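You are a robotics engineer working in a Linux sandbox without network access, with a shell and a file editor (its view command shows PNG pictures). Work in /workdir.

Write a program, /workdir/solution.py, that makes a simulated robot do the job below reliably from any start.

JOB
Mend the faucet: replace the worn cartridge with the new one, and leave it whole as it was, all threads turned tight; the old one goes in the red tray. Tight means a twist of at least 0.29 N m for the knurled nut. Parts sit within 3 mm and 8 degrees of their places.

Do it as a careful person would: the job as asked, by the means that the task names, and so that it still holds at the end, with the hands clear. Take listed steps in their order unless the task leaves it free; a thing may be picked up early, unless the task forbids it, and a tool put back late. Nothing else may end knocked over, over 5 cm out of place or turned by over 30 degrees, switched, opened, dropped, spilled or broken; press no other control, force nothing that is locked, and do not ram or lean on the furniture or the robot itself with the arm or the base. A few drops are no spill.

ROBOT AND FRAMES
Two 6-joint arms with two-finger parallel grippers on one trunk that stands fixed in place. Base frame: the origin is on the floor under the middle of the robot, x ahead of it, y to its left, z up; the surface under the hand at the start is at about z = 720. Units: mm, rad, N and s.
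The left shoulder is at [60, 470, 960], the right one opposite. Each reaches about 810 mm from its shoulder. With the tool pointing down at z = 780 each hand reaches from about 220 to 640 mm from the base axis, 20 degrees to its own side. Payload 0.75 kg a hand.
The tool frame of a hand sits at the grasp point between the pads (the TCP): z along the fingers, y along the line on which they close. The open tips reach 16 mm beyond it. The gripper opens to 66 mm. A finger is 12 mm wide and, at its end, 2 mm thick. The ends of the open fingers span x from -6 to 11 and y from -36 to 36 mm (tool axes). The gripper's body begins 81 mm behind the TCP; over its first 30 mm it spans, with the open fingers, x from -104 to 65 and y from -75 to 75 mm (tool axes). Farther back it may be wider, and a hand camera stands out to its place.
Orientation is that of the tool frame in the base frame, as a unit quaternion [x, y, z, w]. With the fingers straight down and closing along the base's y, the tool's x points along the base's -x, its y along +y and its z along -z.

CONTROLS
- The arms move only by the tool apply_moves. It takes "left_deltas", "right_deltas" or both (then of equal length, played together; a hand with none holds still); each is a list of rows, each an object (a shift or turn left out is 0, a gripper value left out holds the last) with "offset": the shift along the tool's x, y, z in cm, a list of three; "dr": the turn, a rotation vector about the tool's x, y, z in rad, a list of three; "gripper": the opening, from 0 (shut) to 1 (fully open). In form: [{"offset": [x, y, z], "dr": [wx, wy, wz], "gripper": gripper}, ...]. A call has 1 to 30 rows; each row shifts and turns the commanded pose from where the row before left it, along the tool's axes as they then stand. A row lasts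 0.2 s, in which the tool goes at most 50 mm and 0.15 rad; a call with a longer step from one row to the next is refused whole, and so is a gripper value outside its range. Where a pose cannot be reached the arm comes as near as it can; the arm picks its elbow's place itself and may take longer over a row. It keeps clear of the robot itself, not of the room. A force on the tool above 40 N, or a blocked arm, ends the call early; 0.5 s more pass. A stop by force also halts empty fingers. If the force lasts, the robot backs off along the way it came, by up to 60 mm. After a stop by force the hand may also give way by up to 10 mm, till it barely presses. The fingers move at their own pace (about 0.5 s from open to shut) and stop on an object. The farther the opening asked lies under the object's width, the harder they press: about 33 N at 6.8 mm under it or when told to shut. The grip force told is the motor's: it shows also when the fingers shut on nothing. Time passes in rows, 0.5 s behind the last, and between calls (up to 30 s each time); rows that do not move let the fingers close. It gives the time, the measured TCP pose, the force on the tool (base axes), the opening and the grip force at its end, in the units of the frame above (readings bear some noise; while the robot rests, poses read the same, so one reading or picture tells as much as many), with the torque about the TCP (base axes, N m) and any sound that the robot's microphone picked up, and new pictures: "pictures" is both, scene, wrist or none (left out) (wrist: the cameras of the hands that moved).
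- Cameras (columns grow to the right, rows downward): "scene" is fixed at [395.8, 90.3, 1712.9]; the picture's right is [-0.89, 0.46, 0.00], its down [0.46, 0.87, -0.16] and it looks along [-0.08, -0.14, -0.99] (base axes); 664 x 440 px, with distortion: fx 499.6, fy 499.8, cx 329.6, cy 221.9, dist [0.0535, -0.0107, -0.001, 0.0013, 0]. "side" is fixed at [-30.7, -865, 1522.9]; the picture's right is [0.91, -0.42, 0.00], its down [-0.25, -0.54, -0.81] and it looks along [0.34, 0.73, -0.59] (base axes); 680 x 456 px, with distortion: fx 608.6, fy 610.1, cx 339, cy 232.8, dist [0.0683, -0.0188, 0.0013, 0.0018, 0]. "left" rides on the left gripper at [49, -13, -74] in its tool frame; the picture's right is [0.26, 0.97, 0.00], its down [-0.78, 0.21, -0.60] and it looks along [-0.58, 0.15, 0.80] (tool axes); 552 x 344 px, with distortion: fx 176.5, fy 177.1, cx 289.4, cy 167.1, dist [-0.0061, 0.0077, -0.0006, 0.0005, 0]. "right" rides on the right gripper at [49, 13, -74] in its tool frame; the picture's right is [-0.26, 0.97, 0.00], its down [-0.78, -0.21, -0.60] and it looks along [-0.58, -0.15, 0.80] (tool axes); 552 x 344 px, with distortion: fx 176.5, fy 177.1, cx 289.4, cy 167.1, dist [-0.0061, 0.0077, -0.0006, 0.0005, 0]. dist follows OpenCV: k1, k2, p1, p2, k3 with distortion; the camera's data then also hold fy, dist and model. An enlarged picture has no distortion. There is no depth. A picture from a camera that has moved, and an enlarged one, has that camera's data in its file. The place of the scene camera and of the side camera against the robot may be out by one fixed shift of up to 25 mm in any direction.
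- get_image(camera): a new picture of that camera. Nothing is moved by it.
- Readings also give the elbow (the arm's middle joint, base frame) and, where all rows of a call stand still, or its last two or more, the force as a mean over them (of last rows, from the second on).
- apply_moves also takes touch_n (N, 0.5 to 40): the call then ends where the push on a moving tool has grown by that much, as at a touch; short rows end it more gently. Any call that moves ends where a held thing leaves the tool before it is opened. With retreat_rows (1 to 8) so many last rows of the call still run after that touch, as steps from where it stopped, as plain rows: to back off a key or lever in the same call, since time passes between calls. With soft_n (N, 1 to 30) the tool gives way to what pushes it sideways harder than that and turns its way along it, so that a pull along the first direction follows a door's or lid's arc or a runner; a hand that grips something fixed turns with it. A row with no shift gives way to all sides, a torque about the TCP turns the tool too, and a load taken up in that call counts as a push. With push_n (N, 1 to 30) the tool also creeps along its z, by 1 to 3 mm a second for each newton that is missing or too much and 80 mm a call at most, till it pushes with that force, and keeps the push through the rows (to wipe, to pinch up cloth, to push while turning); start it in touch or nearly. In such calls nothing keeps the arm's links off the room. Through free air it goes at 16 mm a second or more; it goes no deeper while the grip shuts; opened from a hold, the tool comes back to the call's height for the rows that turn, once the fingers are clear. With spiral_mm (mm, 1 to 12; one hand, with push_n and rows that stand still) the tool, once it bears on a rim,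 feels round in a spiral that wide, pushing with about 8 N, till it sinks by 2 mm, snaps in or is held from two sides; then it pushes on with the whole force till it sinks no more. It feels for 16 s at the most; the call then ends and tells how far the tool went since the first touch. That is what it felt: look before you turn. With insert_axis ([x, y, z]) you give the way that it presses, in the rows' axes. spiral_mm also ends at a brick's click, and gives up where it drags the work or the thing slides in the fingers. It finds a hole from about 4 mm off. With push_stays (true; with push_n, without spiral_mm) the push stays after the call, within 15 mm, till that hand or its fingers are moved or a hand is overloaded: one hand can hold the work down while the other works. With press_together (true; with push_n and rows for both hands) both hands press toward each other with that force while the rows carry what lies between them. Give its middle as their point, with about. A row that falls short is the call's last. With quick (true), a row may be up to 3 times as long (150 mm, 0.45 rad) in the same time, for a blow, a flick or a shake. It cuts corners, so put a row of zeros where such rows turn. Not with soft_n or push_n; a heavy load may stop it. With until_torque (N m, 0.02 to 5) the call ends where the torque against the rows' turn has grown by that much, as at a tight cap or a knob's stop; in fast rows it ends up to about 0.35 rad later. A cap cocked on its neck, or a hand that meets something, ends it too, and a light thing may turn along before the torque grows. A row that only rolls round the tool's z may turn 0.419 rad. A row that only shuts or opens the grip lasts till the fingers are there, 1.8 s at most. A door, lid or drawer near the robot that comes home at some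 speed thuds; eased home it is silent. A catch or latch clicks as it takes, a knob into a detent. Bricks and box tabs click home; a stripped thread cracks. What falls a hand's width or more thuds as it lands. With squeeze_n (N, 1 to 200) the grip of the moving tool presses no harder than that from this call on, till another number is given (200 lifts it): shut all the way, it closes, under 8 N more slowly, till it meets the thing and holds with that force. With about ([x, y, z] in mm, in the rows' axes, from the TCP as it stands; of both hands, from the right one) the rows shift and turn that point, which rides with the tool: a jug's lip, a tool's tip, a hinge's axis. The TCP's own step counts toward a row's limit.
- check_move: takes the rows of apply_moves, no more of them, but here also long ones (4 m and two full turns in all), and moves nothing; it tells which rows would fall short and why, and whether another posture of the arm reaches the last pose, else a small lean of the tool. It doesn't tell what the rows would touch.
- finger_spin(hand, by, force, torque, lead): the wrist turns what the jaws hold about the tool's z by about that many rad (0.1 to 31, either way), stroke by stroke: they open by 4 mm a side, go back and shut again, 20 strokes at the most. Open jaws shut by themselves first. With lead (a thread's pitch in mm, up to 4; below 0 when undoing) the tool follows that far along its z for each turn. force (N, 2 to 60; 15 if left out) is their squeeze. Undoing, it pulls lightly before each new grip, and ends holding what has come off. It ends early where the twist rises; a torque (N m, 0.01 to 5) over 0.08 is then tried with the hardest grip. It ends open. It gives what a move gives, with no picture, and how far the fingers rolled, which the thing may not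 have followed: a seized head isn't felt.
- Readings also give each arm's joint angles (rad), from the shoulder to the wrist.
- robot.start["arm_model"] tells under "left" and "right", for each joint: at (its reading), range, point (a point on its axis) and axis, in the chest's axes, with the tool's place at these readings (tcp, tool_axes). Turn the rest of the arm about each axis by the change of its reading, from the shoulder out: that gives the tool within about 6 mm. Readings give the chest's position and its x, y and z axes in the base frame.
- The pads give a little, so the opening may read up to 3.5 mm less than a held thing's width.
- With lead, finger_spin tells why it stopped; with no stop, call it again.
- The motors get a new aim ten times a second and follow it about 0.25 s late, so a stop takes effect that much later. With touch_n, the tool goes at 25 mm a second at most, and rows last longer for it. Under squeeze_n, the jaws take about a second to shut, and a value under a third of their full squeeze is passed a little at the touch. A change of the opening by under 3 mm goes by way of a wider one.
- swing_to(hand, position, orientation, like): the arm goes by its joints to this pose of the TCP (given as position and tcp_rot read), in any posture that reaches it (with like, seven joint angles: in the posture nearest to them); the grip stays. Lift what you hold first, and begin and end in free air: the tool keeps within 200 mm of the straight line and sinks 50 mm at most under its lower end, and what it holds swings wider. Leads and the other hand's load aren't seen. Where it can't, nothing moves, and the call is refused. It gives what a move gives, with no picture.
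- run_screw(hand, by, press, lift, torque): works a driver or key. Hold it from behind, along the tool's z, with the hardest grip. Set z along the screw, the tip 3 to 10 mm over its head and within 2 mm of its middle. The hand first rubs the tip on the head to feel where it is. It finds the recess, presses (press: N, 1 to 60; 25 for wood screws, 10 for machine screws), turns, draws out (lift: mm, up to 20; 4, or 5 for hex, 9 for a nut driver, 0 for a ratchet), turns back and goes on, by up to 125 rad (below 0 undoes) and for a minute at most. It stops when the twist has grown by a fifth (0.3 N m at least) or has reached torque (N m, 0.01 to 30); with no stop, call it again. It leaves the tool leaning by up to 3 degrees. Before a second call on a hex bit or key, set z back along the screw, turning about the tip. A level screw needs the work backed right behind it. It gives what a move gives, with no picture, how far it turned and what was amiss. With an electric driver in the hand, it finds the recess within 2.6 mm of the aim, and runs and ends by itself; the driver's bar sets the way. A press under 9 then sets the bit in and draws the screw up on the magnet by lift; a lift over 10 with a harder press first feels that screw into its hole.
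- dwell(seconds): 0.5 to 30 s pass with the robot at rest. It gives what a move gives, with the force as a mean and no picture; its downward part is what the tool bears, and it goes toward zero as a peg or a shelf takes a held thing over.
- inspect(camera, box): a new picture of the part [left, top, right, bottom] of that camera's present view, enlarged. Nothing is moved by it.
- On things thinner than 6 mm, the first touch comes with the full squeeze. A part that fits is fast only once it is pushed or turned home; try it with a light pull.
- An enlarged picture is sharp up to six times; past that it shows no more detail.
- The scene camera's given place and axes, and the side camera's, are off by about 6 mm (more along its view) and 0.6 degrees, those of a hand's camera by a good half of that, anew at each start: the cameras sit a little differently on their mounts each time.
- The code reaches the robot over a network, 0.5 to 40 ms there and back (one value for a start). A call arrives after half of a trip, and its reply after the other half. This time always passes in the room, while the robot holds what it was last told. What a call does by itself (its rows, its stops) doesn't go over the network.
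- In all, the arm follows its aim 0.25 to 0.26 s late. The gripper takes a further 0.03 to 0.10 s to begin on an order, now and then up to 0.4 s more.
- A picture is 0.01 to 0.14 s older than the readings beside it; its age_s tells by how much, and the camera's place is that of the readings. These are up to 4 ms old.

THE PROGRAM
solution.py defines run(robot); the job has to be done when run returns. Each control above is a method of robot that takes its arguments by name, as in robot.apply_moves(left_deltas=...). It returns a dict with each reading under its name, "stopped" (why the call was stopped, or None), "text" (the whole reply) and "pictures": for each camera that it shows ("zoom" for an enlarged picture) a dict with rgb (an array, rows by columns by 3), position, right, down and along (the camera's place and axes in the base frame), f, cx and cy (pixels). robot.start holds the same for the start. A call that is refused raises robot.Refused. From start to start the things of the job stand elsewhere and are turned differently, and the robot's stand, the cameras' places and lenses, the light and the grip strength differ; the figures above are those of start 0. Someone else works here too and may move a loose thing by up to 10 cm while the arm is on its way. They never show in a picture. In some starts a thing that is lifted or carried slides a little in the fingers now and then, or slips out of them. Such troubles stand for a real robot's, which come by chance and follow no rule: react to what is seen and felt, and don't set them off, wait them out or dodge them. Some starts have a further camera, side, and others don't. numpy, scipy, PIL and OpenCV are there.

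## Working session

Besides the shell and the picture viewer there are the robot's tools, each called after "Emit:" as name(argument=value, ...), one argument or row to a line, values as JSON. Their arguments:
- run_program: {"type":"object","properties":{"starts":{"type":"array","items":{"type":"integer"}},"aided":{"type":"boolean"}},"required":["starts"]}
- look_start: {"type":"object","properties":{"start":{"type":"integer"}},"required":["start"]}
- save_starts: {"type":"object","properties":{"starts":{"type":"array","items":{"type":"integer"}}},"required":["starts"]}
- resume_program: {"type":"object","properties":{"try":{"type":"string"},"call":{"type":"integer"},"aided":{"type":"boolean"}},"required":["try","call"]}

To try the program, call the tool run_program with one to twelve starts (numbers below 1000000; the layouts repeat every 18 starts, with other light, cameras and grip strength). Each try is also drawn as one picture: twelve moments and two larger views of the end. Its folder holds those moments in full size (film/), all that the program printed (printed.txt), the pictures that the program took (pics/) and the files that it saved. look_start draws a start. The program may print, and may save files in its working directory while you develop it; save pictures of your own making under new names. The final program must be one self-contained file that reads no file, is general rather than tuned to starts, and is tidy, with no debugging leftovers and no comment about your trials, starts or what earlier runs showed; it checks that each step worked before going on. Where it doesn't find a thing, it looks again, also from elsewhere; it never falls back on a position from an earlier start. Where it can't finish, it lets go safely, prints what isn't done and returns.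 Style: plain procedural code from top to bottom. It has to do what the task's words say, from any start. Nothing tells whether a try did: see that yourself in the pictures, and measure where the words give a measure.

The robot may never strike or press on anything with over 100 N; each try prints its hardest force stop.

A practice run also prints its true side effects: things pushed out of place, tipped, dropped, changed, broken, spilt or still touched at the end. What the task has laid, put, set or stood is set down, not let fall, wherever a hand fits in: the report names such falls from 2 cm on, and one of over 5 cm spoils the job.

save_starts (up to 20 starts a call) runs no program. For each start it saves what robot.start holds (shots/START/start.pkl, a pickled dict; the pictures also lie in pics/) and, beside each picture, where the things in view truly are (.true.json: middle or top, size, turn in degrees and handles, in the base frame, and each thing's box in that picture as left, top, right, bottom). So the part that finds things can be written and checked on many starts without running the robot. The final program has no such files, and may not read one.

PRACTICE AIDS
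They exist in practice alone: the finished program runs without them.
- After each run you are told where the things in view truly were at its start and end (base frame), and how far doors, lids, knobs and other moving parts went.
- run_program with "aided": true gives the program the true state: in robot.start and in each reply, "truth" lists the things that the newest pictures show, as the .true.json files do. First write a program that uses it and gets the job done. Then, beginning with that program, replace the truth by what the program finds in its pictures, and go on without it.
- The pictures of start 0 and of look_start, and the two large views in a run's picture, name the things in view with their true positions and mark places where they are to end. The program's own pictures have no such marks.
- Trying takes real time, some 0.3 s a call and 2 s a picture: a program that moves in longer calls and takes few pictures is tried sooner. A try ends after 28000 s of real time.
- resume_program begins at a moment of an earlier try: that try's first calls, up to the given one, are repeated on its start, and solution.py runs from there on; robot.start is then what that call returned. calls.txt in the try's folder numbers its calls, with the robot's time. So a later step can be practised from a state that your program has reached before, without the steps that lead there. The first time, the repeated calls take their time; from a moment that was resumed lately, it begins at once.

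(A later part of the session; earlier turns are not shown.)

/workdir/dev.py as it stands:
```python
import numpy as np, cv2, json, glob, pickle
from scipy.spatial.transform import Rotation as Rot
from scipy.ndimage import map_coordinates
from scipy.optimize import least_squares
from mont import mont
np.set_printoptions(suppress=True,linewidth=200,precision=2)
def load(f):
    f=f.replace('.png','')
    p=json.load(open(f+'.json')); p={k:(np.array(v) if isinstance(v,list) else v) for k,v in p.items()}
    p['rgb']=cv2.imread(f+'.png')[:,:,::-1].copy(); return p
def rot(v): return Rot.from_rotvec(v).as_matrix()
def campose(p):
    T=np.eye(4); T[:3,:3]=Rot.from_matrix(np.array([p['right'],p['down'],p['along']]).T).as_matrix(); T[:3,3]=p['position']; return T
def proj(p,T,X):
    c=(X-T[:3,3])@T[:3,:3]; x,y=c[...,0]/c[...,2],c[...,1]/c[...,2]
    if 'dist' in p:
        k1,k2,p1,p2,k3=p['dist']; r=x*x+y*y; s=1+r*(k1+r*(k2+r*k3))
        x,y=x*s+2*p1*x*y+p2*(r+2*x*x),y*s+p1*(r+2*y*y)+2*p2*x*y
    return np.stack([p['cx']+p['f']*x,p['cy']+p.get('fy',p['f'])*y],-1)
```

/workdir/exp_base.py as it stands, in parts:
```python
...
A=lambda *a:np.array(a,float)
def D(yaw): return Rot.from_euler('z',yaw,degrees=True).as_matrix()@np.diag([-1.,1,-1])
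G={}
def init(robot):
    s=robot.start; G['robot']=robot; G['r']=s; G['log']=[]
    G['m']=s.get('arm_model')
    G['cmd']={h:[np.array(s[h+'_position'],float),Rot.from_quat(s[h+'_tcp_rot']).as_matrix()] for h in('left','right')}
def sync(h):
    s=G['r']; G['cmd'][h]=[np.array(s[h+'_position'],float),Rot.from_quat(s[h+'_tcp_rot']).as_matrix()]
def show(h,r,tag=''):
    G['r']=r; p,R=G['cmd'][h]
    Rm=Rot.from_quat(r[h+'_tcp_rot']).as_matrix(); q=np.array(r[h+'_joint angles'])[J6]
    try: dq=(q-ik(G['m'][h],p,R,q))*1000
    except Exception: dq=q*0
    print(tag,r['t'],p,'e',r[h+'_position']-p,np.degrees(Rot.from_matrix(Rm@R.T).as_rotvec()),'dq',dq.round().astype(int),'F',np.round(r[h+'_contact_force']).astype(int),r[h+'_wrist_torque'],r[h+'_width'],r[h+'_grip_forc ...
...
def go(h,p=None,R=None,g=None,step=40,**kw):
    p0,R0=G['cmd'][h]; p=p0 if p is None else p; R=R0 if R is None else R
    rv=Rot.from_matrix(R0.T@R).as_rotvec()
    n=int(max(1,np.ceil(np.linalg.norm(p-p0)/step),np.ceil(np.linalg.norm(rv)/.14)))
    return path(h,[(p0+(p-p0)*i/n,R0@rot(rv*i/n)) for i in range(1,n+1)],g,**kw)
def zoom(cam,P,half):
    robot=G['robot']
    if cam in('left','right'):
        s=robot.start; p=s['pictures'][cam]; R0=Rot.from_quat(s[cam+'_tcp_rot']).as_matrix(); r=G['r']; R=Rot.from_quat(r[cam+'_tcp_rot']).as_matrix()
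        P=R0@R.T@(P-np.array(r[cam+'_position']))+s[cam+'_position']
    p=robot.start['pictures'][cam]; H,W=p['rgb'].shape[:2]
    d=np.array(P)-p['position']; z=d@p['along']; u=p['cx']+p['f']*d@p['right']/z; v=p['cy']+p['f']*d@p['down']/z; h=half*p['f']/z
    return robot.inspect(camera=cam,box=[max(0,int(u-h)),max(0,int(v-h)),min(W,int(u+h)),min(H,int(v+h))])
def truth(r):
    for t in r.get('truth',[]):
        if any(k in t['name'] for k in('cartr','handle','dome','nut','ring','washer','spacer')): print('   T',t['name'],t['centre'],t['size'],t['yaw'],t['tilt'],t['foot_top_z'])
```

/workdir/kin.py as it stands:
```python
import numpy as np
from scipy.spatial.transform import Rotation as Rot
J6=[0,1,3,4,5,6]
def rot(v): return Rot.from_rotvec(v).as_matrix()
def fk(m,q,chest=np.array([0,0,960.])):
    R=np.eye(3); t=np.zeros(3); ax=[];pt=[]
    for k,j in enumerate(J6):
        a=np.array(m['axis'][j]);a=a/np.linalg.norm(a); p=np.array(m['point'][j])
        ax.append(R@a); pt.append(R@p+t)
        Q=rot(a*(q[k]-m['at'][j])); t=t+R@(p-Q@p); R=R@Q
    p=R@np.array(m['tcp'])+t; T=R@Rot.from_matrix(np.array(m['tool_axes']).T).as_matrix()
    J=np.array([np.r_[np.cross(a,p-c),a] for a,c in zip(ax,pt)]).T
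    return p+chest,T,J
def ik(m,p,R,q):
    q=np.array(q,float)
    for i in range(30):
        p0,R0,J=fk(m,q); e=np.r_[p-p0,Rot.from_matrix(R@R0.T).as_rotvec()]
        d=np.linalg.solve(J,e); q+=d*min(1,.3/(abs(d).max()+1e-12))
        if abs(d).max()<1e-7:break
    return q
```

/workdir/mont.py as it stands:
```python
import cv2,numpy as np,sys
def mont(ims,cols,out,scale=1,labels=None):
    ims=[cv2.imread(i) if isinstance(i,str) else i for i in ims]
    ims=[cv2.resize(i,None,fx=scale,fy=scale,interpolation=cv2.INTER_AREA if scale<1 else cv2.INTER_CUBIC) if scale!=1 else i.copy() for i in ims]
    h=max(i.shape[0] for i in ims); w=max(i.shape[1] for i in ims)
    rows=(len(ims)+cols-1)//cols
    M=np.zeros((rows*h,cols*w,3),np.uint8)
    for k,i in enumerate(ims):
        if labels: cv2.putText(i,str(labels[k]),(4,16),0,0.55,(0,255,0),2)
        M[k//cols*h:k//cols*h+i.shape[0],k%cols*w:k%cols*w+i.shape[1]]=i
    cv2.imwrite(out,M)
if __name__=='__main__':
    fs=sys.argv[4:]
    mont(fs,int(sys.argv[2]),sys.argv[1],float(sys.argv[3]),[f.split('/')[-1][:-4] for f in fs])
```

Emit:
run_program(
  starts=[0,18],
)

```text
start 0: the program ran to its end; ended at 77 s after 74 calls; force stops 0; side effects: none; picture: runs/005_start0/film.png
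truly, at the start (base frame, mm): new cartridge middle [328.0, -149.0, 758.0], turned -115.0 degrees; faucet handle middle [445.0, -52.0, 862.0], turned -90.0 degrees; dome cover middle [445.0, -86.0, 826.0], turned -90.0 degrees; scrap top [351.0, 254.0, 724.0], turned -74.0 degrees; white tray middle [371.0, -336.0, 728.0], turned -87.0 degrees; spare faucet middle [445.0, -30.0, 770.0], turned -90.0 degrees; red tray middle [351.0, 254.0, 728.0], turned -74.0 degrees; faucet leaflet middle [693.0, -21.0, 853.0], turned -79.0 degrees
truly, at the end (base frame, mm): new cartridge middle [328.0, -149.0, 758.0], turned -115.0 degrees; faucet handle middle [445.0, -52.0, 862.0], turned -90.0 degrees; dome cover middle [445.0, -86.0, 826.0], turned -90.0 degrees; scrap top [351.0, 254.0, 724.0], turned -74.0 degrees; spare faucet middle [445.0, -30.0, 770.0], turned -90.0 degrees; faucet leaflet middle [693.0, -21.0, 853.0], turned -79.0 degrees; red tray middle [351.0, 254.0, 728.0], turned -74.0 degrees; white tray middle [371.0, -336.0, 728.0], turned -87.0 degrees; side rail middle [440.0, 561.0, 742.0], turned 0.0 degrees; side rail middle [440.0, 615.0, 742.0], turned 0.0 degrees; post cap middle [305.0, 682.0, 737.0], turned -90.0 degrees; post cap middle [353.0, 682.0, 737.0], turned -90.0 degrees
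  -8] [0.27, -0.23, 0.01] 66.1 0.0  
sm 55.3 [443.5 -84.5 960. ] e [ 1.6 -1.7 -8.4] [-0.9  0.4  0. ] dq [-1 16 -1 -6  1 -1] F [-10 -12  -8] [0.25, -0.19, 0.03] 66.1 0.0  
sm 56.1 [443. -84. 960.] e [ 1.  -1.3 -8.1] [-0.9  0.4  0. ] dq [ 0 16 -1 -6  1 -2] F [6 5 1] [-0.08, 0.11, 0.08] 66.1 0.0  
sm 56.8 [442.5 -83.5 960. ] e [ 1.1 -1.7 -8. ] [-1.1  0.4  0. ] dq [-2 16 -2 -6  3 -1] F [-12 -13  -8] [0.25, -0.18, 0.04] 66.1 0.1  
sm 57.5 [442. -83. 960.] e [ 1.2 -1.6 -7.4] [-0.9  0.4  0. ] dq [-1 16 -2 -6  4 -2] F [-11 -12  -8] [0.3, -0.21, 0.06] 66.1 0.0  
sm 58.2 [441.5 -82.5 960. ] e [ 1.3 -1.4 -7.7] [-0.9  0.4  0. ] dq [-1 15 -2 -6  3  0] F [15 14  5] [-0.25, 0.25, 0.06] 66.1 0.0  
sm 59.0 [441. -82. 960.] e [ 1.7 -1.9 -7.6] [-0.9  0.4  0. ] dq [-2 15 -2 -6  3 -1] F [8 6 2] [-0.19, 0.13, 0.04] 66.1 0.0  
sm 59.7 [441.5 -82.5 960. ] e [ 1.2 -1.3 -7.6] [-0.9  0.4  0. ] dq [-1 15 -2 -6  3  0] F [ 2  2 -1] [-0.03, 0.04, 0.03] 66.1 0.0  
sm 60.4 [442. -83. 960.] e [ 0.7 -0.8 -7.5] [-0.9  0.2  0. ] dq [ 0 15 -2 -6  3  2] F [ 2  3 -1] [0.01, 0.05, 0.04] 66.1 0.0  
sm 61.1 [442.5 -83.5 960. ] e [ 0.1 -0.3 -7.5] [-0.9  0.2  0. ] dq [ 1 15 -2 -6  3  3] F [11 11  3] [-0.14, 0.18, -0.05] 66.1 0.0  
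sm 61.8 [443. -84. 960.] e [-0.1  0.2 -7.5] [-0.8  0.3  0. ] dq [ 3 15 -1 -6  1  4] F [13 14  5] [-0.22, 0.26, -0.07] 66.1 0.1  
sm 62.6 [443.5 -84.5 960. ] e [-0.5  0.7 -7.5] [-0.8  0.3  0. ] dq [ 4 15 -1 -6  1  6] F [ 2  4 -1] [0.06, -0.01, 0.03] 66.1 0.1  
sm 63.3 [444. -85. 960.] e [-1.   1.1 -7.4] [-0.8  0.3 -0.2] dq [ 5 15 -1 -6  1  7] F [ 3  4 -1] [0.07, -0.05, -0.01] 66.1 0.0  
sm 64.0 [444.5 -85.5 960. ] e [-0.9  1.1 -7.2] [-0.8  0.3 -0.2] dq [ 6 15 -3 -6  1  6] F [-4 -2 -4] [0.17, -0.18, -0.04] 66.1 0.0  
sm 64.7 [445. -86. 960.] e [-0.6  0.5 -7.1] [-0.8  0.3 -0.2] dq [ 5 15 -3 -6  1  6] F [-6 -5 -4] [0.23, -0.23, -0.06] 66.1 0.1  
dw 68.2 [445. -86. 960.] e [-0.1  0.5 -6.3] [-0.8  0.2 -0.2] dq [ 3 15 -5 -6  3  6] F [-4 -3 -3] [0.17, -0.21, -0.03] 66.1 0.0  
dw 71.7 [445. -86. 960.] e [ 0.1  0.6 -5.7] [-0.7  0.2 -0.1] dq [ 3 13 -6 -6  3  6] F [-2 -1 -3] [0.17, -0.13, -0.04] 66.1 0.0  
dw 75.2 [445. -86. 960.] e [ 0.3  0.5 -5.3] [-0.7  0.1 -0.2] dq [ 3 13 -6 -6  3  6] F [ 0 -1 -1] [0.11, -0.12, -0.03] 66.1 0.0  
swing 76.0 [445. -86. 960.] e [-0.6  0.  -7.8] [-0.8  0.3 -0.2] dq [ 3 13  2 -4 -1  6] F [-3 -3  0] [0.13, -0.22, 0.0] 66.1 0.0  
 76.7 [445. -86. 960.] e [-1.  -0.8 -7.9] [-1.   0.6 -0.2] dq [ 3 13  2 -4  3  6] F [-13 -12  -4] [0.18, -0.3, 0.0] 66.1 0.1

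start 18: the program ran to its end; ended at 79 s after 74 calls; force stops 0; side effects: none; picture: runs/005_start18/film.png
truly, at the start (base frame, mm): new cartridge middle [328.0, -149.0, 758.0], turned -115.0 degrees; faucet handle middle [445.0, -52.0, 862.0], turned -90.0 degrees; dome cover middle [445.0, -86.0, 826.0], turned -90.0 degrees; scrap top [351.0, 254.0, 724.0], turned -74.0 degrees; spare faucet middle [445.0, -30.0, 770.0], turned -90.0 degrees; red tray middle [351.0, 254.0, 728.0], turned -74.0 degrees; faucet leaflet middle [693.0, -21.0, 853.0], turned -79.0 degrees; white tray middle [371.0, -336.0, 728.0], turned -87.0 degrees
truly, at the end (base frame, mm): new cartridge middle [328.0, -149.0, 758.0], turned -115.0 degrees; faucet handle middle [445.0, -52.0, 862.0], turned -90.0 degrees; dome cover middle [445.0, -86.0, 826.0], turned -90.0 degrees; scrap top [351.0, 254.0, 724.0], turned -74.0 degrees; spare faucet middle [445.0, -30.0, 770.0], turned -90.0 degrees; faucet leaflet middle [693.0, -21.0, 853.0], turned -79.0 degrees; red tray middle [351.0, 254.0, 728.0], turned -74.0 degrees; white tray middle [371.0, -336.0, 728.0], turned -87.0 degrees; side rail middle [440.0, 561.0, 742.0], turned 0.0 degrees; side rail middle [440.0, 615.0, 742.0], turned 0.0 degrees; post cap middle [305.0, 682.0, 737.0], turned -90.0 degrees
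-13 -15  -8] [0.28, -0.23, 0.01] 65.9 0.0  
sm 56.7 [443.5 -84.5 960. ] e [ 1.  -2.3 -9. ] [-0.8  0.6  0. ] dq [-4 15  4 -1 -1 -5] F [-2 -3 -4] [-0.03, -0.01, 0.05] 65.9 0.0  
sm 57.5 [443. -84. 960.] e [ 1.1 -2.1 -8.4] [-0.8  0.6  0. ] dq [-4 15  4 -1 -1 -5] F [-3 -5 -4] [0.06, -0.03, 0.06] 65.9 0.1  
sm 58.2 [442.5 -83.5 960. ] e [ 1.1 -2.1 -8.2] [-0.8  0.6  0. ] dq [-4 15  2 -1 -1 -4] F [-6 -6 -3] [0.1, -0.12, 0.04] 65.9 0.0  
sm 59.0 [442. -83. 960.] e [ 1.1 -1.9 -8.4] [-0.7  0.6  0. ] dq [-3 13  2 -1 -1 -4] F [-6 -8 -5] [0.16, -0.15, 0.0] 65.9 0.1  
sm 59.7 [441.5 -82.5 960. ] e [ 1.2 -1.9 -8.1] [-0.7  0.6  0. ] dq [-4 13  2 -1  1 -4] F [ -8 -10  -7] [0.28, -0.2, 0.04] 65.9 0.1  
sm 60.4 [441. -82. 960.] e [ 1.3 -2.1 -7.9] [-0.7  0.6  0. ] dq [-4 13  1 -1  1 -3] F [-6 -6 -4] [0.08, -0.05, 0.06] 65.9 0.1  
sm 61.2 [441.5 -82.5 960. ] e [ 0.6 -1.3 -7.8] [-0.7  0.6  0. ] dq [-2 13  1 -1  1 -2] F [-6 -6 -4] [0.11, -0.08, 0.03] 65.9 0.0  
sm 62.0 [442. -83. 960.] e [ 0.1 -0.7 -7.5] [-0.6  0.5  0. ] dq [ 0 13  1 -1  1  0] F [-12 -12  -7] [0.24, -0.21, 0.07] 65.9 0.0  
sm 62.8 [442.5 -83.5 960. ] e [-0.3 -0.2 -7.4] [-0.6  0.5  0. ] dq [ 1 13 -1 -1  1  1] F [-6 -6 -4] [0.11, -0.08, -0.01] 65.9 0.0  
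sm 63.5 [443. -84. 960.] e [-0.7  0.4 -6.9] [-0.6  0.5  0. ] dq [ 3 13 -1 -1  1  2] F [-1  0 -1] [0.1, -0.07, -0.05] 65.9 0.1  
sm 64.2 [443.5 -84.5 960. ] e [-1.2  0.9 -6.9] [-0.6  0.5  0. ] dq [ 3 13 -1 -1  1  4] F [ 0  1 -1] [0.1, -0.08, -0.01] 65.9 0.0  
sm 65.0 [444. -85. 960.] e [-1.2  1.  -6.9] [-0.6  0.5 -0.2] dq [ 4 13 -1 -1  2  5] F [-7 -6 -5] [0.25, -0.21, -0.03] 65.9 0.1  
sm 65.7 [444.5 -85.5 960. ] e [-1.   0.7 -6.6] [-0.6  0.5 -0.2] dq [ 3 13 -1 -1  2  4] F [-3 -2 -2] [0.05, 0.02, -0.07] 65.9 0.1  
sm 66.5 [445. -86. 960.] e [-1.   0.8 -6.7] [-0.6  0.5 -0.2] dq [ 3 13 -3 -1  2  4] F [-4 -3 -3] [0.03, -0.05, -0.05] 65.9 0.1  
dw 70.0 [445. -86. 960.] e [-0.7  0.7 -6.3] [-0.6  0.4 -0.2] dq [ 3 13 -3 -1  2  4] F [-1 -1 -1] [0.05, -0.03, -0.02] 65.9 0.1  
dw 73.5 [445. -86. 960.] e [-0.5  0.5 -5.9] [-0.6  0.4 -0.2] dq [ 1 13 -3 -1  2  4] F [ 0 -1 -1] [0.08, -0.06, -0.01] 65.9 0.0  
dw 77.0 [445. -86. 960.] e [-0.4  0.4 -5.7] [-0.6  0.4 -0.2] dq [ 1 13 -5 -1  4  4] F [0 0 0] [0.05, -0.01, -0.02] 65.9 0.1  
swing 77.8 [445. -86. 960.] e [-0.5  0.3 -5.9] [-0.6  0.4 -0.2] dq [ 1 13 -3 -1  2  4] F [8 9 7] [-0.18, 0.1, -0.01] 65.9 0.0  
 78.5 [445. -86. 960.] e [-0.6  0.2 -6.2] [-0.6  0.5 -0.2] dq [ 1 13 -1 -1  2  4] F [8 8 7] [-0.24, 0.09, -0.04] 65.9 0.0
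```

```bash
cd /workdir; ls -ld --time-style=full-iso runs/*/solution.py runs/*/film.png | tail -4; sed 's/ 66\.[0-9] .*//' runs/004*/printed.txt | tr -s ' '
```

```text
-rw-r--r-- 1 agent agent 1354496 1970-01-01 00:00:00.000000000 +0000 runs/005_start0/film.png
-rw-r--r-- 1 agent agent    4198 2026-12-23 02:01:41.257425589 +0000 runs/005_start0/solution.py
-rw-r--r-- 1 agent agent 1325158 1970-01-01 00:00:00.000000000 +0000 runs/005_start18/film.png
-rw-r--r-- 1 agent agent    4198 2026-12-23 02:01:39.423848484 +0000 runs/005_start18/solution.pysed: can't read runs/004*/printed.txt: No such file or directory
```

```bash
cd /workdir; sed 's/ 66\.[0-9] .*//; s/ F .*//' runs/005_start0/printed.txt | tr -s ' ' | head -53
```

```text
 2.0 [ 300. 330. 1012.] e [-0.4 -1.8 -1.9] [-0. 0.5 0.1] dq [ 4 8 -1 5 1 5]
 4.9 [445. -86. 990.] e [ 0.7 -2.9 1.8] [-0.2 -0.2 -0.5] dq [-2 -9 9 -4 0 6]
 5.6 [445. -86. 990.] e [ 0.5 -2.5 1.8] [-0.2 -0.2 -0.4] dq [-2 -7 9 -4 0 4]
 6.3 [445. -86. 990.] e [ 0.6 -2.4 1.9] [-0.2 -0.2 -0.4] dq [-2 -7 7 -4 0 4]
mv 7.0 [445. -86. 960.] e [ 1. 0.6 -2.6] [-0.3 -0.2 -0.2] dq [ 1 8 -5 -4 -1 4]
 7.8 [445. -86. 960.] e [ 0.8 0.7 -3.7] [-0.2 -0.1 -0.1] dq [ 1 8 -1 -4 -4 4]
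mv 8.5 [445. -86. 940.] e [ 0.1 -0.2 -5.5] [-0.5 0.2 -0.1] dq [ 1 8 6 -4 -5 4]
 9.2 [445. -86. 940.] e [-0.1 -0.2 -6.4] [-0.5 0.2 -0.1] dq [ 1 6 9 -4 -9 4]
mv 9.9 [445. -86. 960.] e [ -1. -1.3 -10.8] [-0.9 0.6 -0.2] dq [ 1 8 23 -4 -15 4]
 10.6 [445. -86. 960.] e [ -0.9 -1.1 -10. ] [-0.9 0.4 -0.2] dq [ 1 8 20 -4 -13 4]
mv 11.3 [445. -86. 990.] e [-1.4 -1.6 -7.5] [-0.6 0.2 -0.1] dq [ 1 -9 44 -4 -25 4]
 12.1 [445. -86. 990.] e [-1.5 -1.8 -6.5] [-0.6 0.2 -0.1] dq [ 1 -9 40 -4 -19 3]
mv 12.8 [ 430. -101. 990.] e [ 0.9 0.5 -15.2] [-1.2 0.9 -0.2] dq [ 1 30 -1 -4 0 4]
 13.5 [ 430. -101. 990.] e [ 0.4 -0.1 -15.8] [-1.4 0.9 -0.2] dq [ 1 26 8 -4 -6 4]
mv 14.2 [445. -86. 990.] e [-1.7 -1.9 2.7] [-0.1 -0.2 -0.2] dq [ 1 -20 25 -4 -9 3]
 14.9 [445. -86. 990.] e [-0.9 -1.2 2.8] [-0.1 -0.4 -0.2] dq [ 1 -13 16 -4 -5 3]
mv 15.6 [ 460. -101. 990.] e [-1.1 0.4 1.6] [-0.1 -0.4 -0.2] dq [ 4 -9 10 -4 -5 5]
 16.4 [ 460. -101. 990.] e [-0.7 0.4 1.9] [-0.1 -0.4 -0.2] dq [ 4 -5 5 -4 -3 3]
mv 17.1 [445. -86. 990.] e [ 0.7 -0.8 1.9] [ 0. -0.5 0.2] dq [ 0 -4 2 -4 -2 -1]
 17.8 [445. -86. 990.] e [ 0.5 -0.6 1.7] [ 0. -0.5 0.2] dq [ 1 -4 2 -6 -2 -1]
mv 20.4 [445. -86. 960.] e [ 1.4 0.3 -1.8] [-0.3 -0. 0. ] dq [ 1 11 -15 -6 8 1]
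 21.1 [445. -86. 960.] e [ 1.4 0.3 -1.8] [-0.3 -0. 0. ] dq [ 1 11 -17 -6 8 1]
mv 23.0 [445. -86. 940.] e [ 0.5 -0.7 -4.9] [-0.7 0.2 0.2] dq [ 1 11 -3 -6 4 1]
 23.8 [445. -86. 940.] e [ 0.4 -0.7 -5. ] [-0.7 0.2 0.2] dq [ 1 11 -1 -6 2 1]
mv 25.7 [445. -86. 960.] e [ 0. -1.1 -7.6] [-0.9 0.4 0. ] dq [ 1 11 4 -6 -1 1]
 26.4 [445. -86. 960.] e [ 0.2 -0.9 -6. ] [-0.8 0.3 0. ] dq [ 1 11 1 -6 1 1]
mv 28.9 [445. -86. 990.] e [-0.5 -0.8 -0.7] [-0.3 -0.2 0. ] dq [ 1 -4 11 -6 -4 1]
 29.6 [445. -86. 990.] e [-0.4 -0.7 -0.6] [-0.3 -0.2 0. ] dq [ 1 -4 11 -6 -4 1]
mv 31.7 [ 430. -101. 990.] e [ 1.6 1.2 -14.7] [-1.5 1. 0.2] dq [ 1 35 -13 -6 7 1]
 32.5 [ 430. -101. 990.] e [ 1.3 0.8 -15. ] [-1.5 1. 0.2] dq [ 1 33 -8 -6 3 1]
mv 34.6 [445. -86. 990.] e [-0.5 -0.8 3. ] [-0.1 -0.4 0. ] dq [ 1 -9 5 -6 0 1]
 35.3 [445. -86. 990.] e [-0.4 -0.7 3.1] [-0.1 -0.4 0. ] dq [ 1 -7 5 -6 0 1]
mv 37.4 [ 460. -101. 990.] e [-1.4 1.8 2.5] [-0.1 -0.4 -0.2] dq [ 5 0 -9 -6 6 7]
 38.1 [ 460. -101. 990.] e [-1.2 1.5 2.3] [-0.2 -0.3 -0.1] dq [ 5 0 -9 -6 6 7]
mv 40.2 [445. -86. 990.] e [ 2.2 -1.1 1.7] [-0.1 -0.4 0. ] dq [ -2 3 -12 -6 5 -3]
 41.0 [445. -86. 990.] e [ 2.1 -1. 1.5] [-0.1 -0.4 0. ] dq [ -2 3 -10 -6 5 -3]
 41.7 [445. -86. 960.] e [ 1.2 -0.4 -5.1] [-0.8 0.3 0. ] dq [ 0 18 -17 -6 11 1]
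sm 42.4 [445. -86. 958.] e [ 1.2 0.3 -4.7] [-0.7 0.2 0. ] dq [ 1 18 -19 -6 11 1]
sm 43.1 [445. -86. 956.] e [ 1.2 0.3 -2.8] [-0.7 0.2 0. ] dq [ 1 19 -27 -6 18 1]
sm 43.8 [445. -86. 954.] e [ 1.5 0.5 -4.2] [-0.7 0.1 0. ] dq [ 1 19 -20 -6 11 1]
sm 44.5 [445. -86. 952.] e [ 1.7 0.7 -4.2] [-0.6 0.1 0. ] dq [ 1 20 -21 -6 10 1]
sm 45.2 [445. -86. 950.] e [ 1.8 0.8 -3.5] [-0.6 0.1 0. ] dq [ 1 18 -22 -6 11 1]
sm 46.0 [445. -86. 948.] e [ 1.6 0.9 -4. ] [-0.6 0.1 0. ] dq [ 1 18 -20 -6 10 1]
sm 46.7 [445. -86. 946.] e [ 0.9 -0.1 -7.6] [-0.8 0.3 0. ] dq [ 1 18 -7 -6 3 1]
sm 47.4 [445. -86. 944.] e [ 0.8 -0.3 -7.1] [-0.9 0.2 0. ] dq [ 1 17 -7 -6 6 1]
sm 48.1 [445. -86. 946.] e [ 0.7 -0.4 -9.4] [-0.9 0.4 0. ] dq [ 1 17 0 -6 -2 1]
sm 48.8 [445. -86. 948.] e [ -0.4 -1.6 -11.2] [-1.1 0.6 0. ] dq [ 1 18 7 -6 -2 1]
sm 49.5 [445. -86. 950.] e [ -0.6 -1.5 -12.3] [-1.2 0.7 0. ] dq [ 1 17 9 -6 -4 1]
sm 50.3 [445. -86. 952.] e [ -0.9 -1.5 -12.3] [-1.2 0.7 0. ] dq [ 1 18 10 -6 -4 1]
sm 51.0 [445. -86. 954.] e [ 0. -0.7 -10.6] [-1. 0.5 0. ] dq [ 1 17 5 -6 -2 1]
sm 51.7 [445. -86. 956.] e [ 0.1 -0.8 -11.1] [-1.1 0.5 0. ] dq [ 1 17 7 -6 -3 1]
sm 52.4 [445. -86. 958.] e [ 0. -0.6 -11.1] [-1. 0.5 0. ] dq [ 1 16 8 -6 -3 1]
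sm 53.1 [445. -86. 960.] e [ 0.2 -0.7 -9.2] [-1. 0.5 0. ] dq [ 1 16 1 -6 1 1]
```

```bash
cd /workdir; cat >> exp_base.py <<'E'
def settle(h,p,R=None,n=3,step=10,**kw):
    r=go(h,p+G.get('off',0),R,step=step,**kw)
    for i in range(n):
        e=p-r[h+'_position']
        if abs(e[2])<2 and np.hypot(*e[:2])<1: break
        r=go(h,G['cmd'][h][0]+e*[1,1,.8],step=3,tag=' s')
    return r
E
cat kin.py exp_base.py > solution.py; cat >> solution.py <<'E'
def run(robot):
    init(robot); h='right'
    go('left',A(300,330,1012),D(0))
    Q=rot(np.radians([1.6,-1.,-3.3])).T; R=Q@D(90)
    F=A(448.5,-86.5,3.5); Z=A(0,0,1)
    def look(z):
        for c in('side','scene','right'): r=zoom(c,A(445,-86,z),45)
        truth(robot.get_image(camera='side'))
    settle(h,F+Z*930,R,step=40); look(850)
    settle(h,F+Z*866); look(850)
    go(h,g=0); look(850)
    go(h,G['cmd'][h][0]+Z*70,step=4); look(850)
    settle(h,A(490,-240,900),step=30); settle(h,A(490,-240,760),step=30)
    go(h,G['cmd'][h][0]-Z*20,step=3); go(h,g=1); go(h,A(490,-240,900)); truth(robot.get_image(camera='side'))
    settle(h,F+Z*900,step=30); look(840)
    settle(h,F+Z*832); go(h,g=0); look(830)
    go(h,G['cmd'][h][0]+Z*80,step=4); look(840)
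E
```

```text
(no output)
```

Emit:
run_program(
  starts=[0],
  aided=true,
)

```text
start 0: the program ran to its end; ended at 45 s after 59 calls; force stops 0; side effects: mx dome is still touched; picture: runs/006_start0/film.png
truly, at the start (base frame, mm): new cartridge middle [328.0, -149.0, 758.0], turned -115.0 degrees; faucet handle middle [445.0, -52.0, 862.0], turned -90.0 degrees; dome cover middle [445.0, -86.0, 826.0], turned -90.0 degrees; scrap top [351.0, 254.0, 724.0], turned -74.0 degrees; white tray middle [371.0, -336.0, 728.0], turned -87.0 degrees; spare faucet middle [445.0, -30.0, 770.0], turned -90.0 degrees; red tray middle [351.0, 254.0, 728.0], turned -74.0 degrees; faucet leaflet middle [693.0, -21.0, 853.0], turned -79.0 degrees
truly, at the end (base frame, mm): new cartridge middle [328.0, -149.0, 758.0], turned -115.0 degrees; faucet handle middle [489.0, -206.0, 737.0], turned -91.0 degrees; knurled nut middle [444.0, -88.0, 824.0], turned -90.0 degrees; dome cover middle [441.0, -91.0, 879.0], turned -90.0 degrees; worn cartridge middle [443.0, -88.0, 824.0], turned -91.0 degrees; scrap top [351.0, 254.0, 724.0], turned -74.0 degrees; spare faucet middle [445.0, -32.0, 770.0], turned -91.0 degrees; faucet leaflet middle [693.0, -21.0, 853.0], turned -79.0 degrees; red tray middle [351.0, 254.0, 728.0], turned -74.0 degrees; white tray middle [371.0, -336.0, 728.0], turned -87.0 degrees; side rail middle [440.0, 561.0, 742.0], turned 0.0 degrees; side rail middle [440.0, 615.0, 742.0], turned 0.0 degrees; post cap middle [305.0, 682.0, 737.0], turned -90.0 degrees; post cap middle [353.0, 682.0, 737.0], turned -90.0 degrees
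48.5 -86.5 903.5] e [-1.  -4.6  3.8] [-0.  -0.4 -0.1] dq [ -4 -26  34  -5 -13  -1] F [-20 -20  -5] [0.11, -0.25, 0.05] 66.1 0.0  
 s 34.5 [449.5 -81.9 900.5] e [ 1.8 -2.4  3.3] [-0.  -0.4 -0.1] dq [ -3 -10   6  -5  -1  -1] F [-21 -22  -4] [0.19, -0.31, 0.05] 66.1 0.0  
 s 35.4 [446.7 -84.1 900.2] e [ 2.9 -0.7 -0.2] [-0.3 -0.2 -0.1] dq [ -2   8 -15  -5   7   0] F [13 12  4] [-0.17, 0.29, 0.02] 66.1 0.0  
 s 36.3 [445.6 -85.8 903. ] e [ 2.7  0.2 -5.2] [-0.6  0.  -0.1] dq [ -2  20 -20  -7   6   2] F [13 12  3] [0.06, 0.09, 0.0] 66.1 0.0  
   T new cartridge [328.0, -149.0, 758.0] [35.0, 38.0, 76.0] -115.0 0 [720.0, 796.0]
   T pressure ring [445.0, -86.0, 828.0] [34.0, 34.0, 12.0] -90.0 0 [822.0, 834.0]
   T faucet handle [489.0, -206.0, 737.0] [111.0, 44.0, 35.0] -91.0 0 [720.0, 755.0]
   T knurled nut [445.0, -86.0, 824.0] [45.0, 45.0, 28.0] -90.0 0 [810.0, 838.0]
   T dome cover [445.0, -86.0, 826.0] [49.0, 49.0, 39.0] -90.0 0 [806.0, 845.0]
   T worn cartridge [444.0, -86.0, 824.0] [35.0, 38.0, 76.0] -90.0 0 [786.0, 862.0]
 38.3 [448.5 -86.5 835.5] e [2.1 3.2 9. ] [ 0.3 -0.8  0. ] dq [  3  -7 -18  -7  10   5] F [4 4 6] [-0.17, 0.26, -0.05] 66.1 0.0  
 s 39.4 [446.4 -89.7 828.3] e [2.6 2.6 5.6] [ 0.1 -0.6 -0.1] dq [  3   0 -21  -7  11   6] F [6 7 4] [-0.18, 0.28, -0.04] 66.1 0.1  
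 40.8 [446.4 -89.7 828.3] e [0.6 2.8 5.2] [ 0.2 -0.3  0. ] dq [  3   0 -17  -3  14   5] F [5 7 9] [-0.22, 0.31, -0.02] 48.3 33.0  
   T new cartridge [328.0, -149.0, 758.0] [35.0, 38.0, 76.0] -115.0 0 [720.0, 796.0]
   T pressure ring [445.0, -86.0, 828.0] [34.0, 34.0, 12.0] -90.0 0 [822.0, 834.0]
   T faucet handle [489.0, -206.0, 737.0] [111.0, 44.0, 35.0] -91.0 0 [720.0, 755.0]
   T knurled nut [445.0, -86.0, 824.0] [45.0, 45.0, 28.0] -90.0 0 [810.0, 838.0]
   T dome cover [445.0, -86.0, 826.0] [49.0, 49.0, 39.0] -90.0 0 [806.0, 845.0]
   T worn cartridge [444.0, -86.0, 824.0] [35.0, 38.0, 76.0] -90.0 0 [786.0, 862.0]
 45.4 [446.4 -89.7 908.3] e [ -3.3  -2.1 -21.5] [-1.8  1.4 -0.1] dq [ 3 33 13 -5 -5  5] F [ -3  -2 -10] [0.26, -0.2, -0.01] 48.3 32.4  [('heard', 'pop')]
   T new cartridge [328.0, -149.0, 758.0] [35.0, 38.0, 76.0] -115.0 0 [720.0, 796.0]
   T faucet handle [489.0, -206.0, 737.0] [111.0, 44.0, 35.0] -91.0 0 [720.0, 755.0]
   T knurled nut [444.0, -88.0, 824.0] [45.0, 45.0, 28.0] -90.0 0 [810.0, 838.0]
   T dome cover [441.0, -91.0, 879.0] [49.0, 49.0, 39.0] -90.0 2 [858.0, 900.0]
   T worn cartridge [443.0, -88.0, 824.0] [35.0, 38.0, 76.0] -91.0 0 [786.0, 862.0]
```

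```bash
cd /workdir; d=$(ls -d runs/* | tail -1); cat $d/printed.txt | tr -s ' ' | grep -v 'new cart'| head -32; python3 -c "
from dev import *
fs=sorted(glob.glob('$d/pics/*zoom.png'))
ims=[cv2.imread(f) for f in fs]; ims=[cv2.resize(i[:,(i.shape[1]-i.shape[0])//2:][:,:i.shape[0]],(300,300),interpolation=cv2.INTER_AREA) for i in ims]
mont(ims,6,'v/a.png',1,[f[-12:-9] for f in fs])"
```

```text
 2.0 [ 300. 330. 1012.] e [ 0.1 -1.7 -2.2] [-0.1 0.3 -0. ] dq [ 3 8 -1 5 -3 2] F [12 -8 5] [0.2, 0.18, -0.01] 66.1 0.0 
 5.0 [448.5 -86.5 933.5] e [ 1.7 -3.3 2. ] [ 0.1 -0.4 -0.7] dq [ -4 -11 16 -5 -9 7] F [-22 -23 -6] [0.25, -0.26, 0.0] 66.1 0.0 
 s 5.9 [446.8 -83.2 931.9] e [ 1.8 -2.1 2.1] [-0.3 -0.4 -0.1] dq [-3 -6 5 -8 -2 0] F [-22 -24 -6] [0.26, -0.09, 0.05] 66.1 0.1 
 s 6.6 [446.7 -84.4 931.5] e [ 1.7 -0.7 1.1] [-0.1 -0.4 -0.1] dq [ 0 -3 -1 -8 -2 1] F [10 10 7] [-0.17, 0.31, 0.0] 66.1 0.0 
 s 7.3 [446.8 -85.8 932.2] e [ 0.9 -0.3 -2.5] [-0.4 -0.3 -0.1] dq [ 2 3 3 -8 -4 3] F [12 12 5] [-0.17, 0.33, -0.01] 66.1 0.1 
 T faucet handle [445.0, -52.0, 862.0] [111.0, 44.0, 35.0] -90.0 3 [842.0, 882.0]
 T dome cover [445.0, -86.0, 826.0] [49.0, 49.0, 39.0] -90.0 0 [806.0, 845.0]
 9.5 [448.5 -86.5 869.5] e [2. 2.8 8. ] [ 0.3 -0.9 0.1] dq [ 3 -4 -19 -8 10 5] F [5 5 6] [-0.2, 0.3, -0.05] 66.1 0.0 
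 s 10.6 [446.5 -89.3 863.1] e [1.1 2.5 2.1] [-0.1 -0.6 0. ] dq [ 4 3 -15 -8 5 5] F [8 9 4] [-0.15, 0.32, -0.04] 66.1 0.2 
 s 11.6 [447.4 -89. 866.5] e [ 1. 0.5 -1.7] [-0.2 -0.4 -0.1] dq [ 2 5 -3 -8 -3 6] F [-7 -7 0] [0.34, -0.16, -0.04] 66.1 0.0 
 s 12.5 [447.5 -87. 870.3] e [ 0.9 -1.7 -2.6] [-0.4 -0.1 -0.1] dq [-1 1 6 -8 -4 4] F [-18 -17 -3] [0.3, -0.18, -0.03] 66.1 0.1 
 T faucet handle [445.0, -52.0, 862.0] [111.0, 44.0, 35.0] -90.0 3 [842.0, 882.0]
 T dome cover [445.0, -86.0, 826.0] [49.0, 49.0, 39.0] -90.0 0 [806.0, 845.0]
 13.9 [447.5 -87. 870.3] e [ 0.1 -1.6 -2.4] [-0.4 -0.1 -0.1] dq [ 1 1 4 -7 -2 4] F [-10 -8 0] [0.17, -0.25, 0.02] 42.6 32.6 
 T faucet handle [446.0, -52.0, 862.0] [111.0, 44.0, 35.0] -90.0 3 [842.0, 882.0]
 T dome cover [445.0, -86.0, 826.0] [49.0, 49.0, 39.0] -90.0 0 [806.0, 845.0]
 18.1 [447.5 -87. 940.3] e [ -1.2 -1.9 -23.5] [-1.9 1.5 -0.1] dq [ 1 36 10 -5 -6 4] F [ -4 -4 -10] [0.28, -0.16, -0.01] 42.2 32.3 
 T faucet handle [444.0, -53.0, 911.0] [111.0, 44.0, 35.0] -90.0 4 [890.0, 932.0]
 T dome cover [445.0, -86.0, 826.0] [49.0, 49.0, 39.0] -90.0 0 [806.0, 845.0]
 T worn cartridge [444.0, -86.0, 824.0] [35.0, 38.0, 76.0] -90.0 0 [786.0, 862.0]
 19.9 [ 490. -240. 900.] e [ -2.1 1.7 -14.2] [-0.8 1.3 -0.2] dq [ 6 33 -6 1 2 7] F [23 12 -2] [-0.07, 0.31, -0.09] 42.2 32.2 
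 s 21.2 [ 492.1 -241.7 911.4] e [ -5.7 -1.3 -18.7] [-1.1 2. -0.2] dq [ 3 26 21 1 -8 6] F [ -2 -1 -10] [0.21, -0.28, -0.05] 42.2 32.3 
 s 22.3 [ 495.7 -238.7 917.2] e [ -3.6 -1.1 -12.3] [-0.7 1.2 -0.2] dq [ 1 15 17 1 -8 4] F [-8 -4 -8] [0.16, -0.27, -0.05] 42.2 32.5 
 s 23.2 [ 493.6 -238.9 913.3] e [-0.6 -0.7 -8.2] [-0.5 1. -0.1] dq [-1 19 -3 1 5 2] F [10 5 -1] [-0.14, 0.32, -0.02] 42.2 32.3 
 24.9 [ 490. -240. 760.] e [5. 1.4 7.3] [ 0.6 -0.7 -0.1] dq [ -2 -9 -13 3 5 -2] F [6 1 4] [-0.09, 0.26, 0.0] 42.2 32.2 
 s 26.1 [ 485. -241.4 754.2] e [3.1 1.5 4.3] [ 0.4 -0.4 -0.1] dq [-1 -5 -7 3 3 1] F [8 4 2] [-0.11, 0.34, -0.02] 42.2 32.3 
 s 26.8 [ 486.9 -241.5 755.4] e [1.1 1.7 2.9] [ 0.2 -0.4 -0.1] dq [ 1 -7 2 3 -4 3] F [-5 -3 2] [0.18, -0.22, -0.02] 42.2 31.3 
 s 27.5 [ 488.9 -241.7 756.7] e [-1.9 1.2 1.6] [ 0.2 -0.1 -0.1] dq [ 3 -9 11 3 -6 5] F [-15 -8 2] [0.17, -0.3, -0.06] 42.2 32.3 
 29.4 [ 488.9 -241.7 736.7] e [-0.5 0.4 5.7] [ 0.1 -0.2 -0.2] dq [ 1 -15 7 1 5 2] F [-16 -8 7] [-0.09, 0.37, -0.05] 42.2 32.0 
 30.3 [ 488.9 -241.7 736.7] e [-0.6 0.8 3.9] [ 0.1 -0. -0.2] dq [ 1 -9 3 3 5 2] F [-16 -9 6] [-0.14, 0.09, 0.03] 66.1 0.1 
 31.8 [ 490. -240. 900.] e [ -6.9 -3.8 -19.3] [-0.8 1.6 -0.3] dq [ -1 17 38 1 -22 4] F [-2 -2 -8] [0.06, -0.28, 0.05] 66.1 0.0 
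 T faucet handle [489.0, -206.0, 737.0] [111.0, 44.0, 35.0] -91.0 0 [720.0, 755.0]
```

View /workdir/v/a.png

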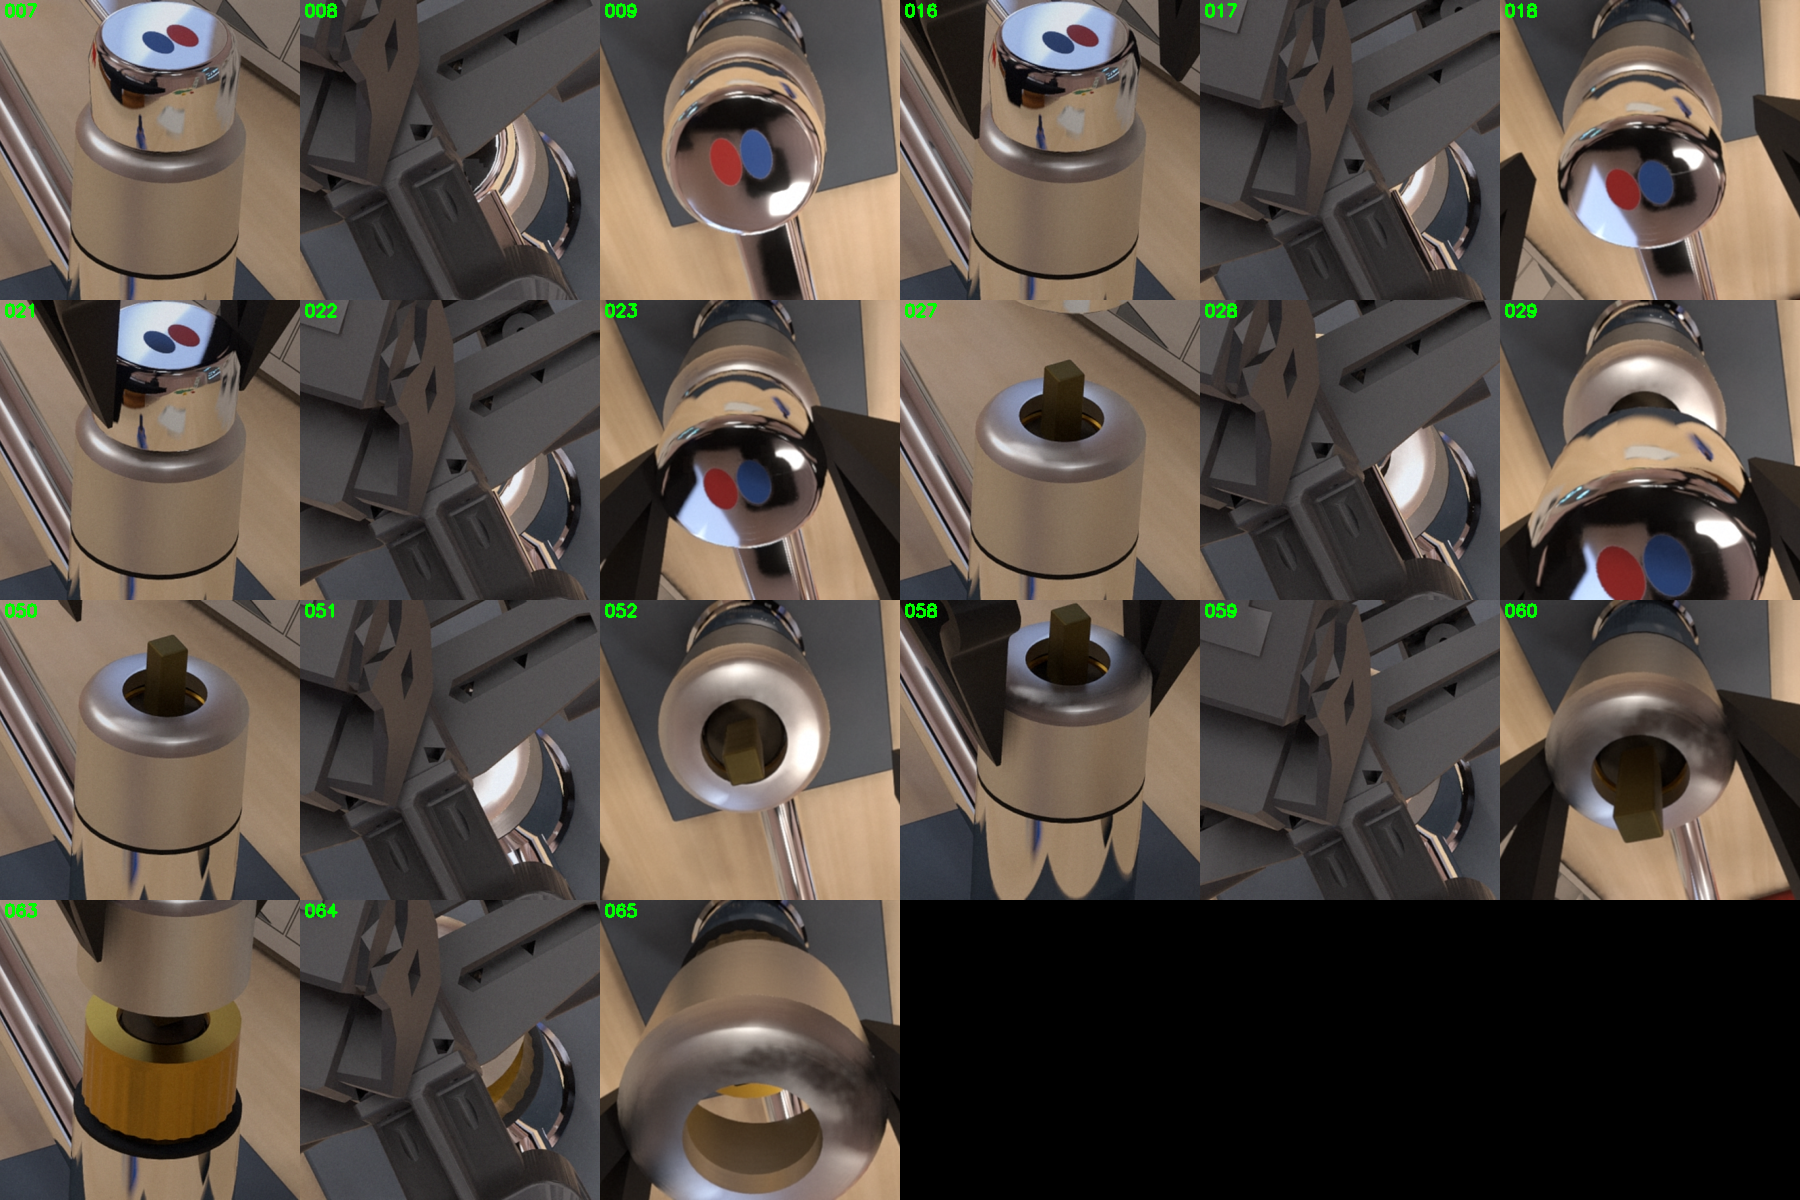

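```bash
cd /workdir; sed -i "s/G\['m'\]=s.get('arm_model')/G['s0']=s if 'arm_model' in s and 'scene' in s['pictures'] and s['t']==0 else pickle.load(open('\/workdir\/shots\/0\/start.pkl','rb')); G['m']=G['s0']['arm_model']/; s/s=robot.start; p=s\['pictures'\]\[cam\]/s=G['s0']; p=s['pictures'][cam]/; s/p=robot.start\['pictures'\]\[cam\]/p=G['s0']['pictures'][cam]/" exp_base.py
cat kin.py exp_base.py > solution.py; cat >> solution.py <<'E'
def run(robot):
    print(robot.start.keys())
    robot.start.update(robot.dwell(seconds=.5))
    init(robot); h='right'
    Q=rot(np.radians([1.6,-1.,-3.3])).T; R=Q@D(90)
    G['cmd'][h]=[A(446.4,-89.7,908.3),R]
    F=A(447,-88.5,3.5); Z=A(0,0,1)
    def look(z):
        for c in('side','right'): r=zoom(c,A(445,-86,z),45)
        truth(robot.get_image(camera='side'))
    go(h,A(447,-88,930)); settle(h,A(410,-220,900),step=30); settle(h,A(410,-220,765),step=30)
    go(h,G['cmd'][h][0]-Z*20,step=3); go(h,g=1); go(h,A(410,-220,930))
    settle(h,F+Z*890,step=30); look(830)
    settle(h,F+Z*830); look(830)
    r=robot.finger_spin(hand=h,by=-25,force=33,lead=-2); print(r['text']); show(h,r); sync(h)
    look(830)
E
```

```text
(no output)
```

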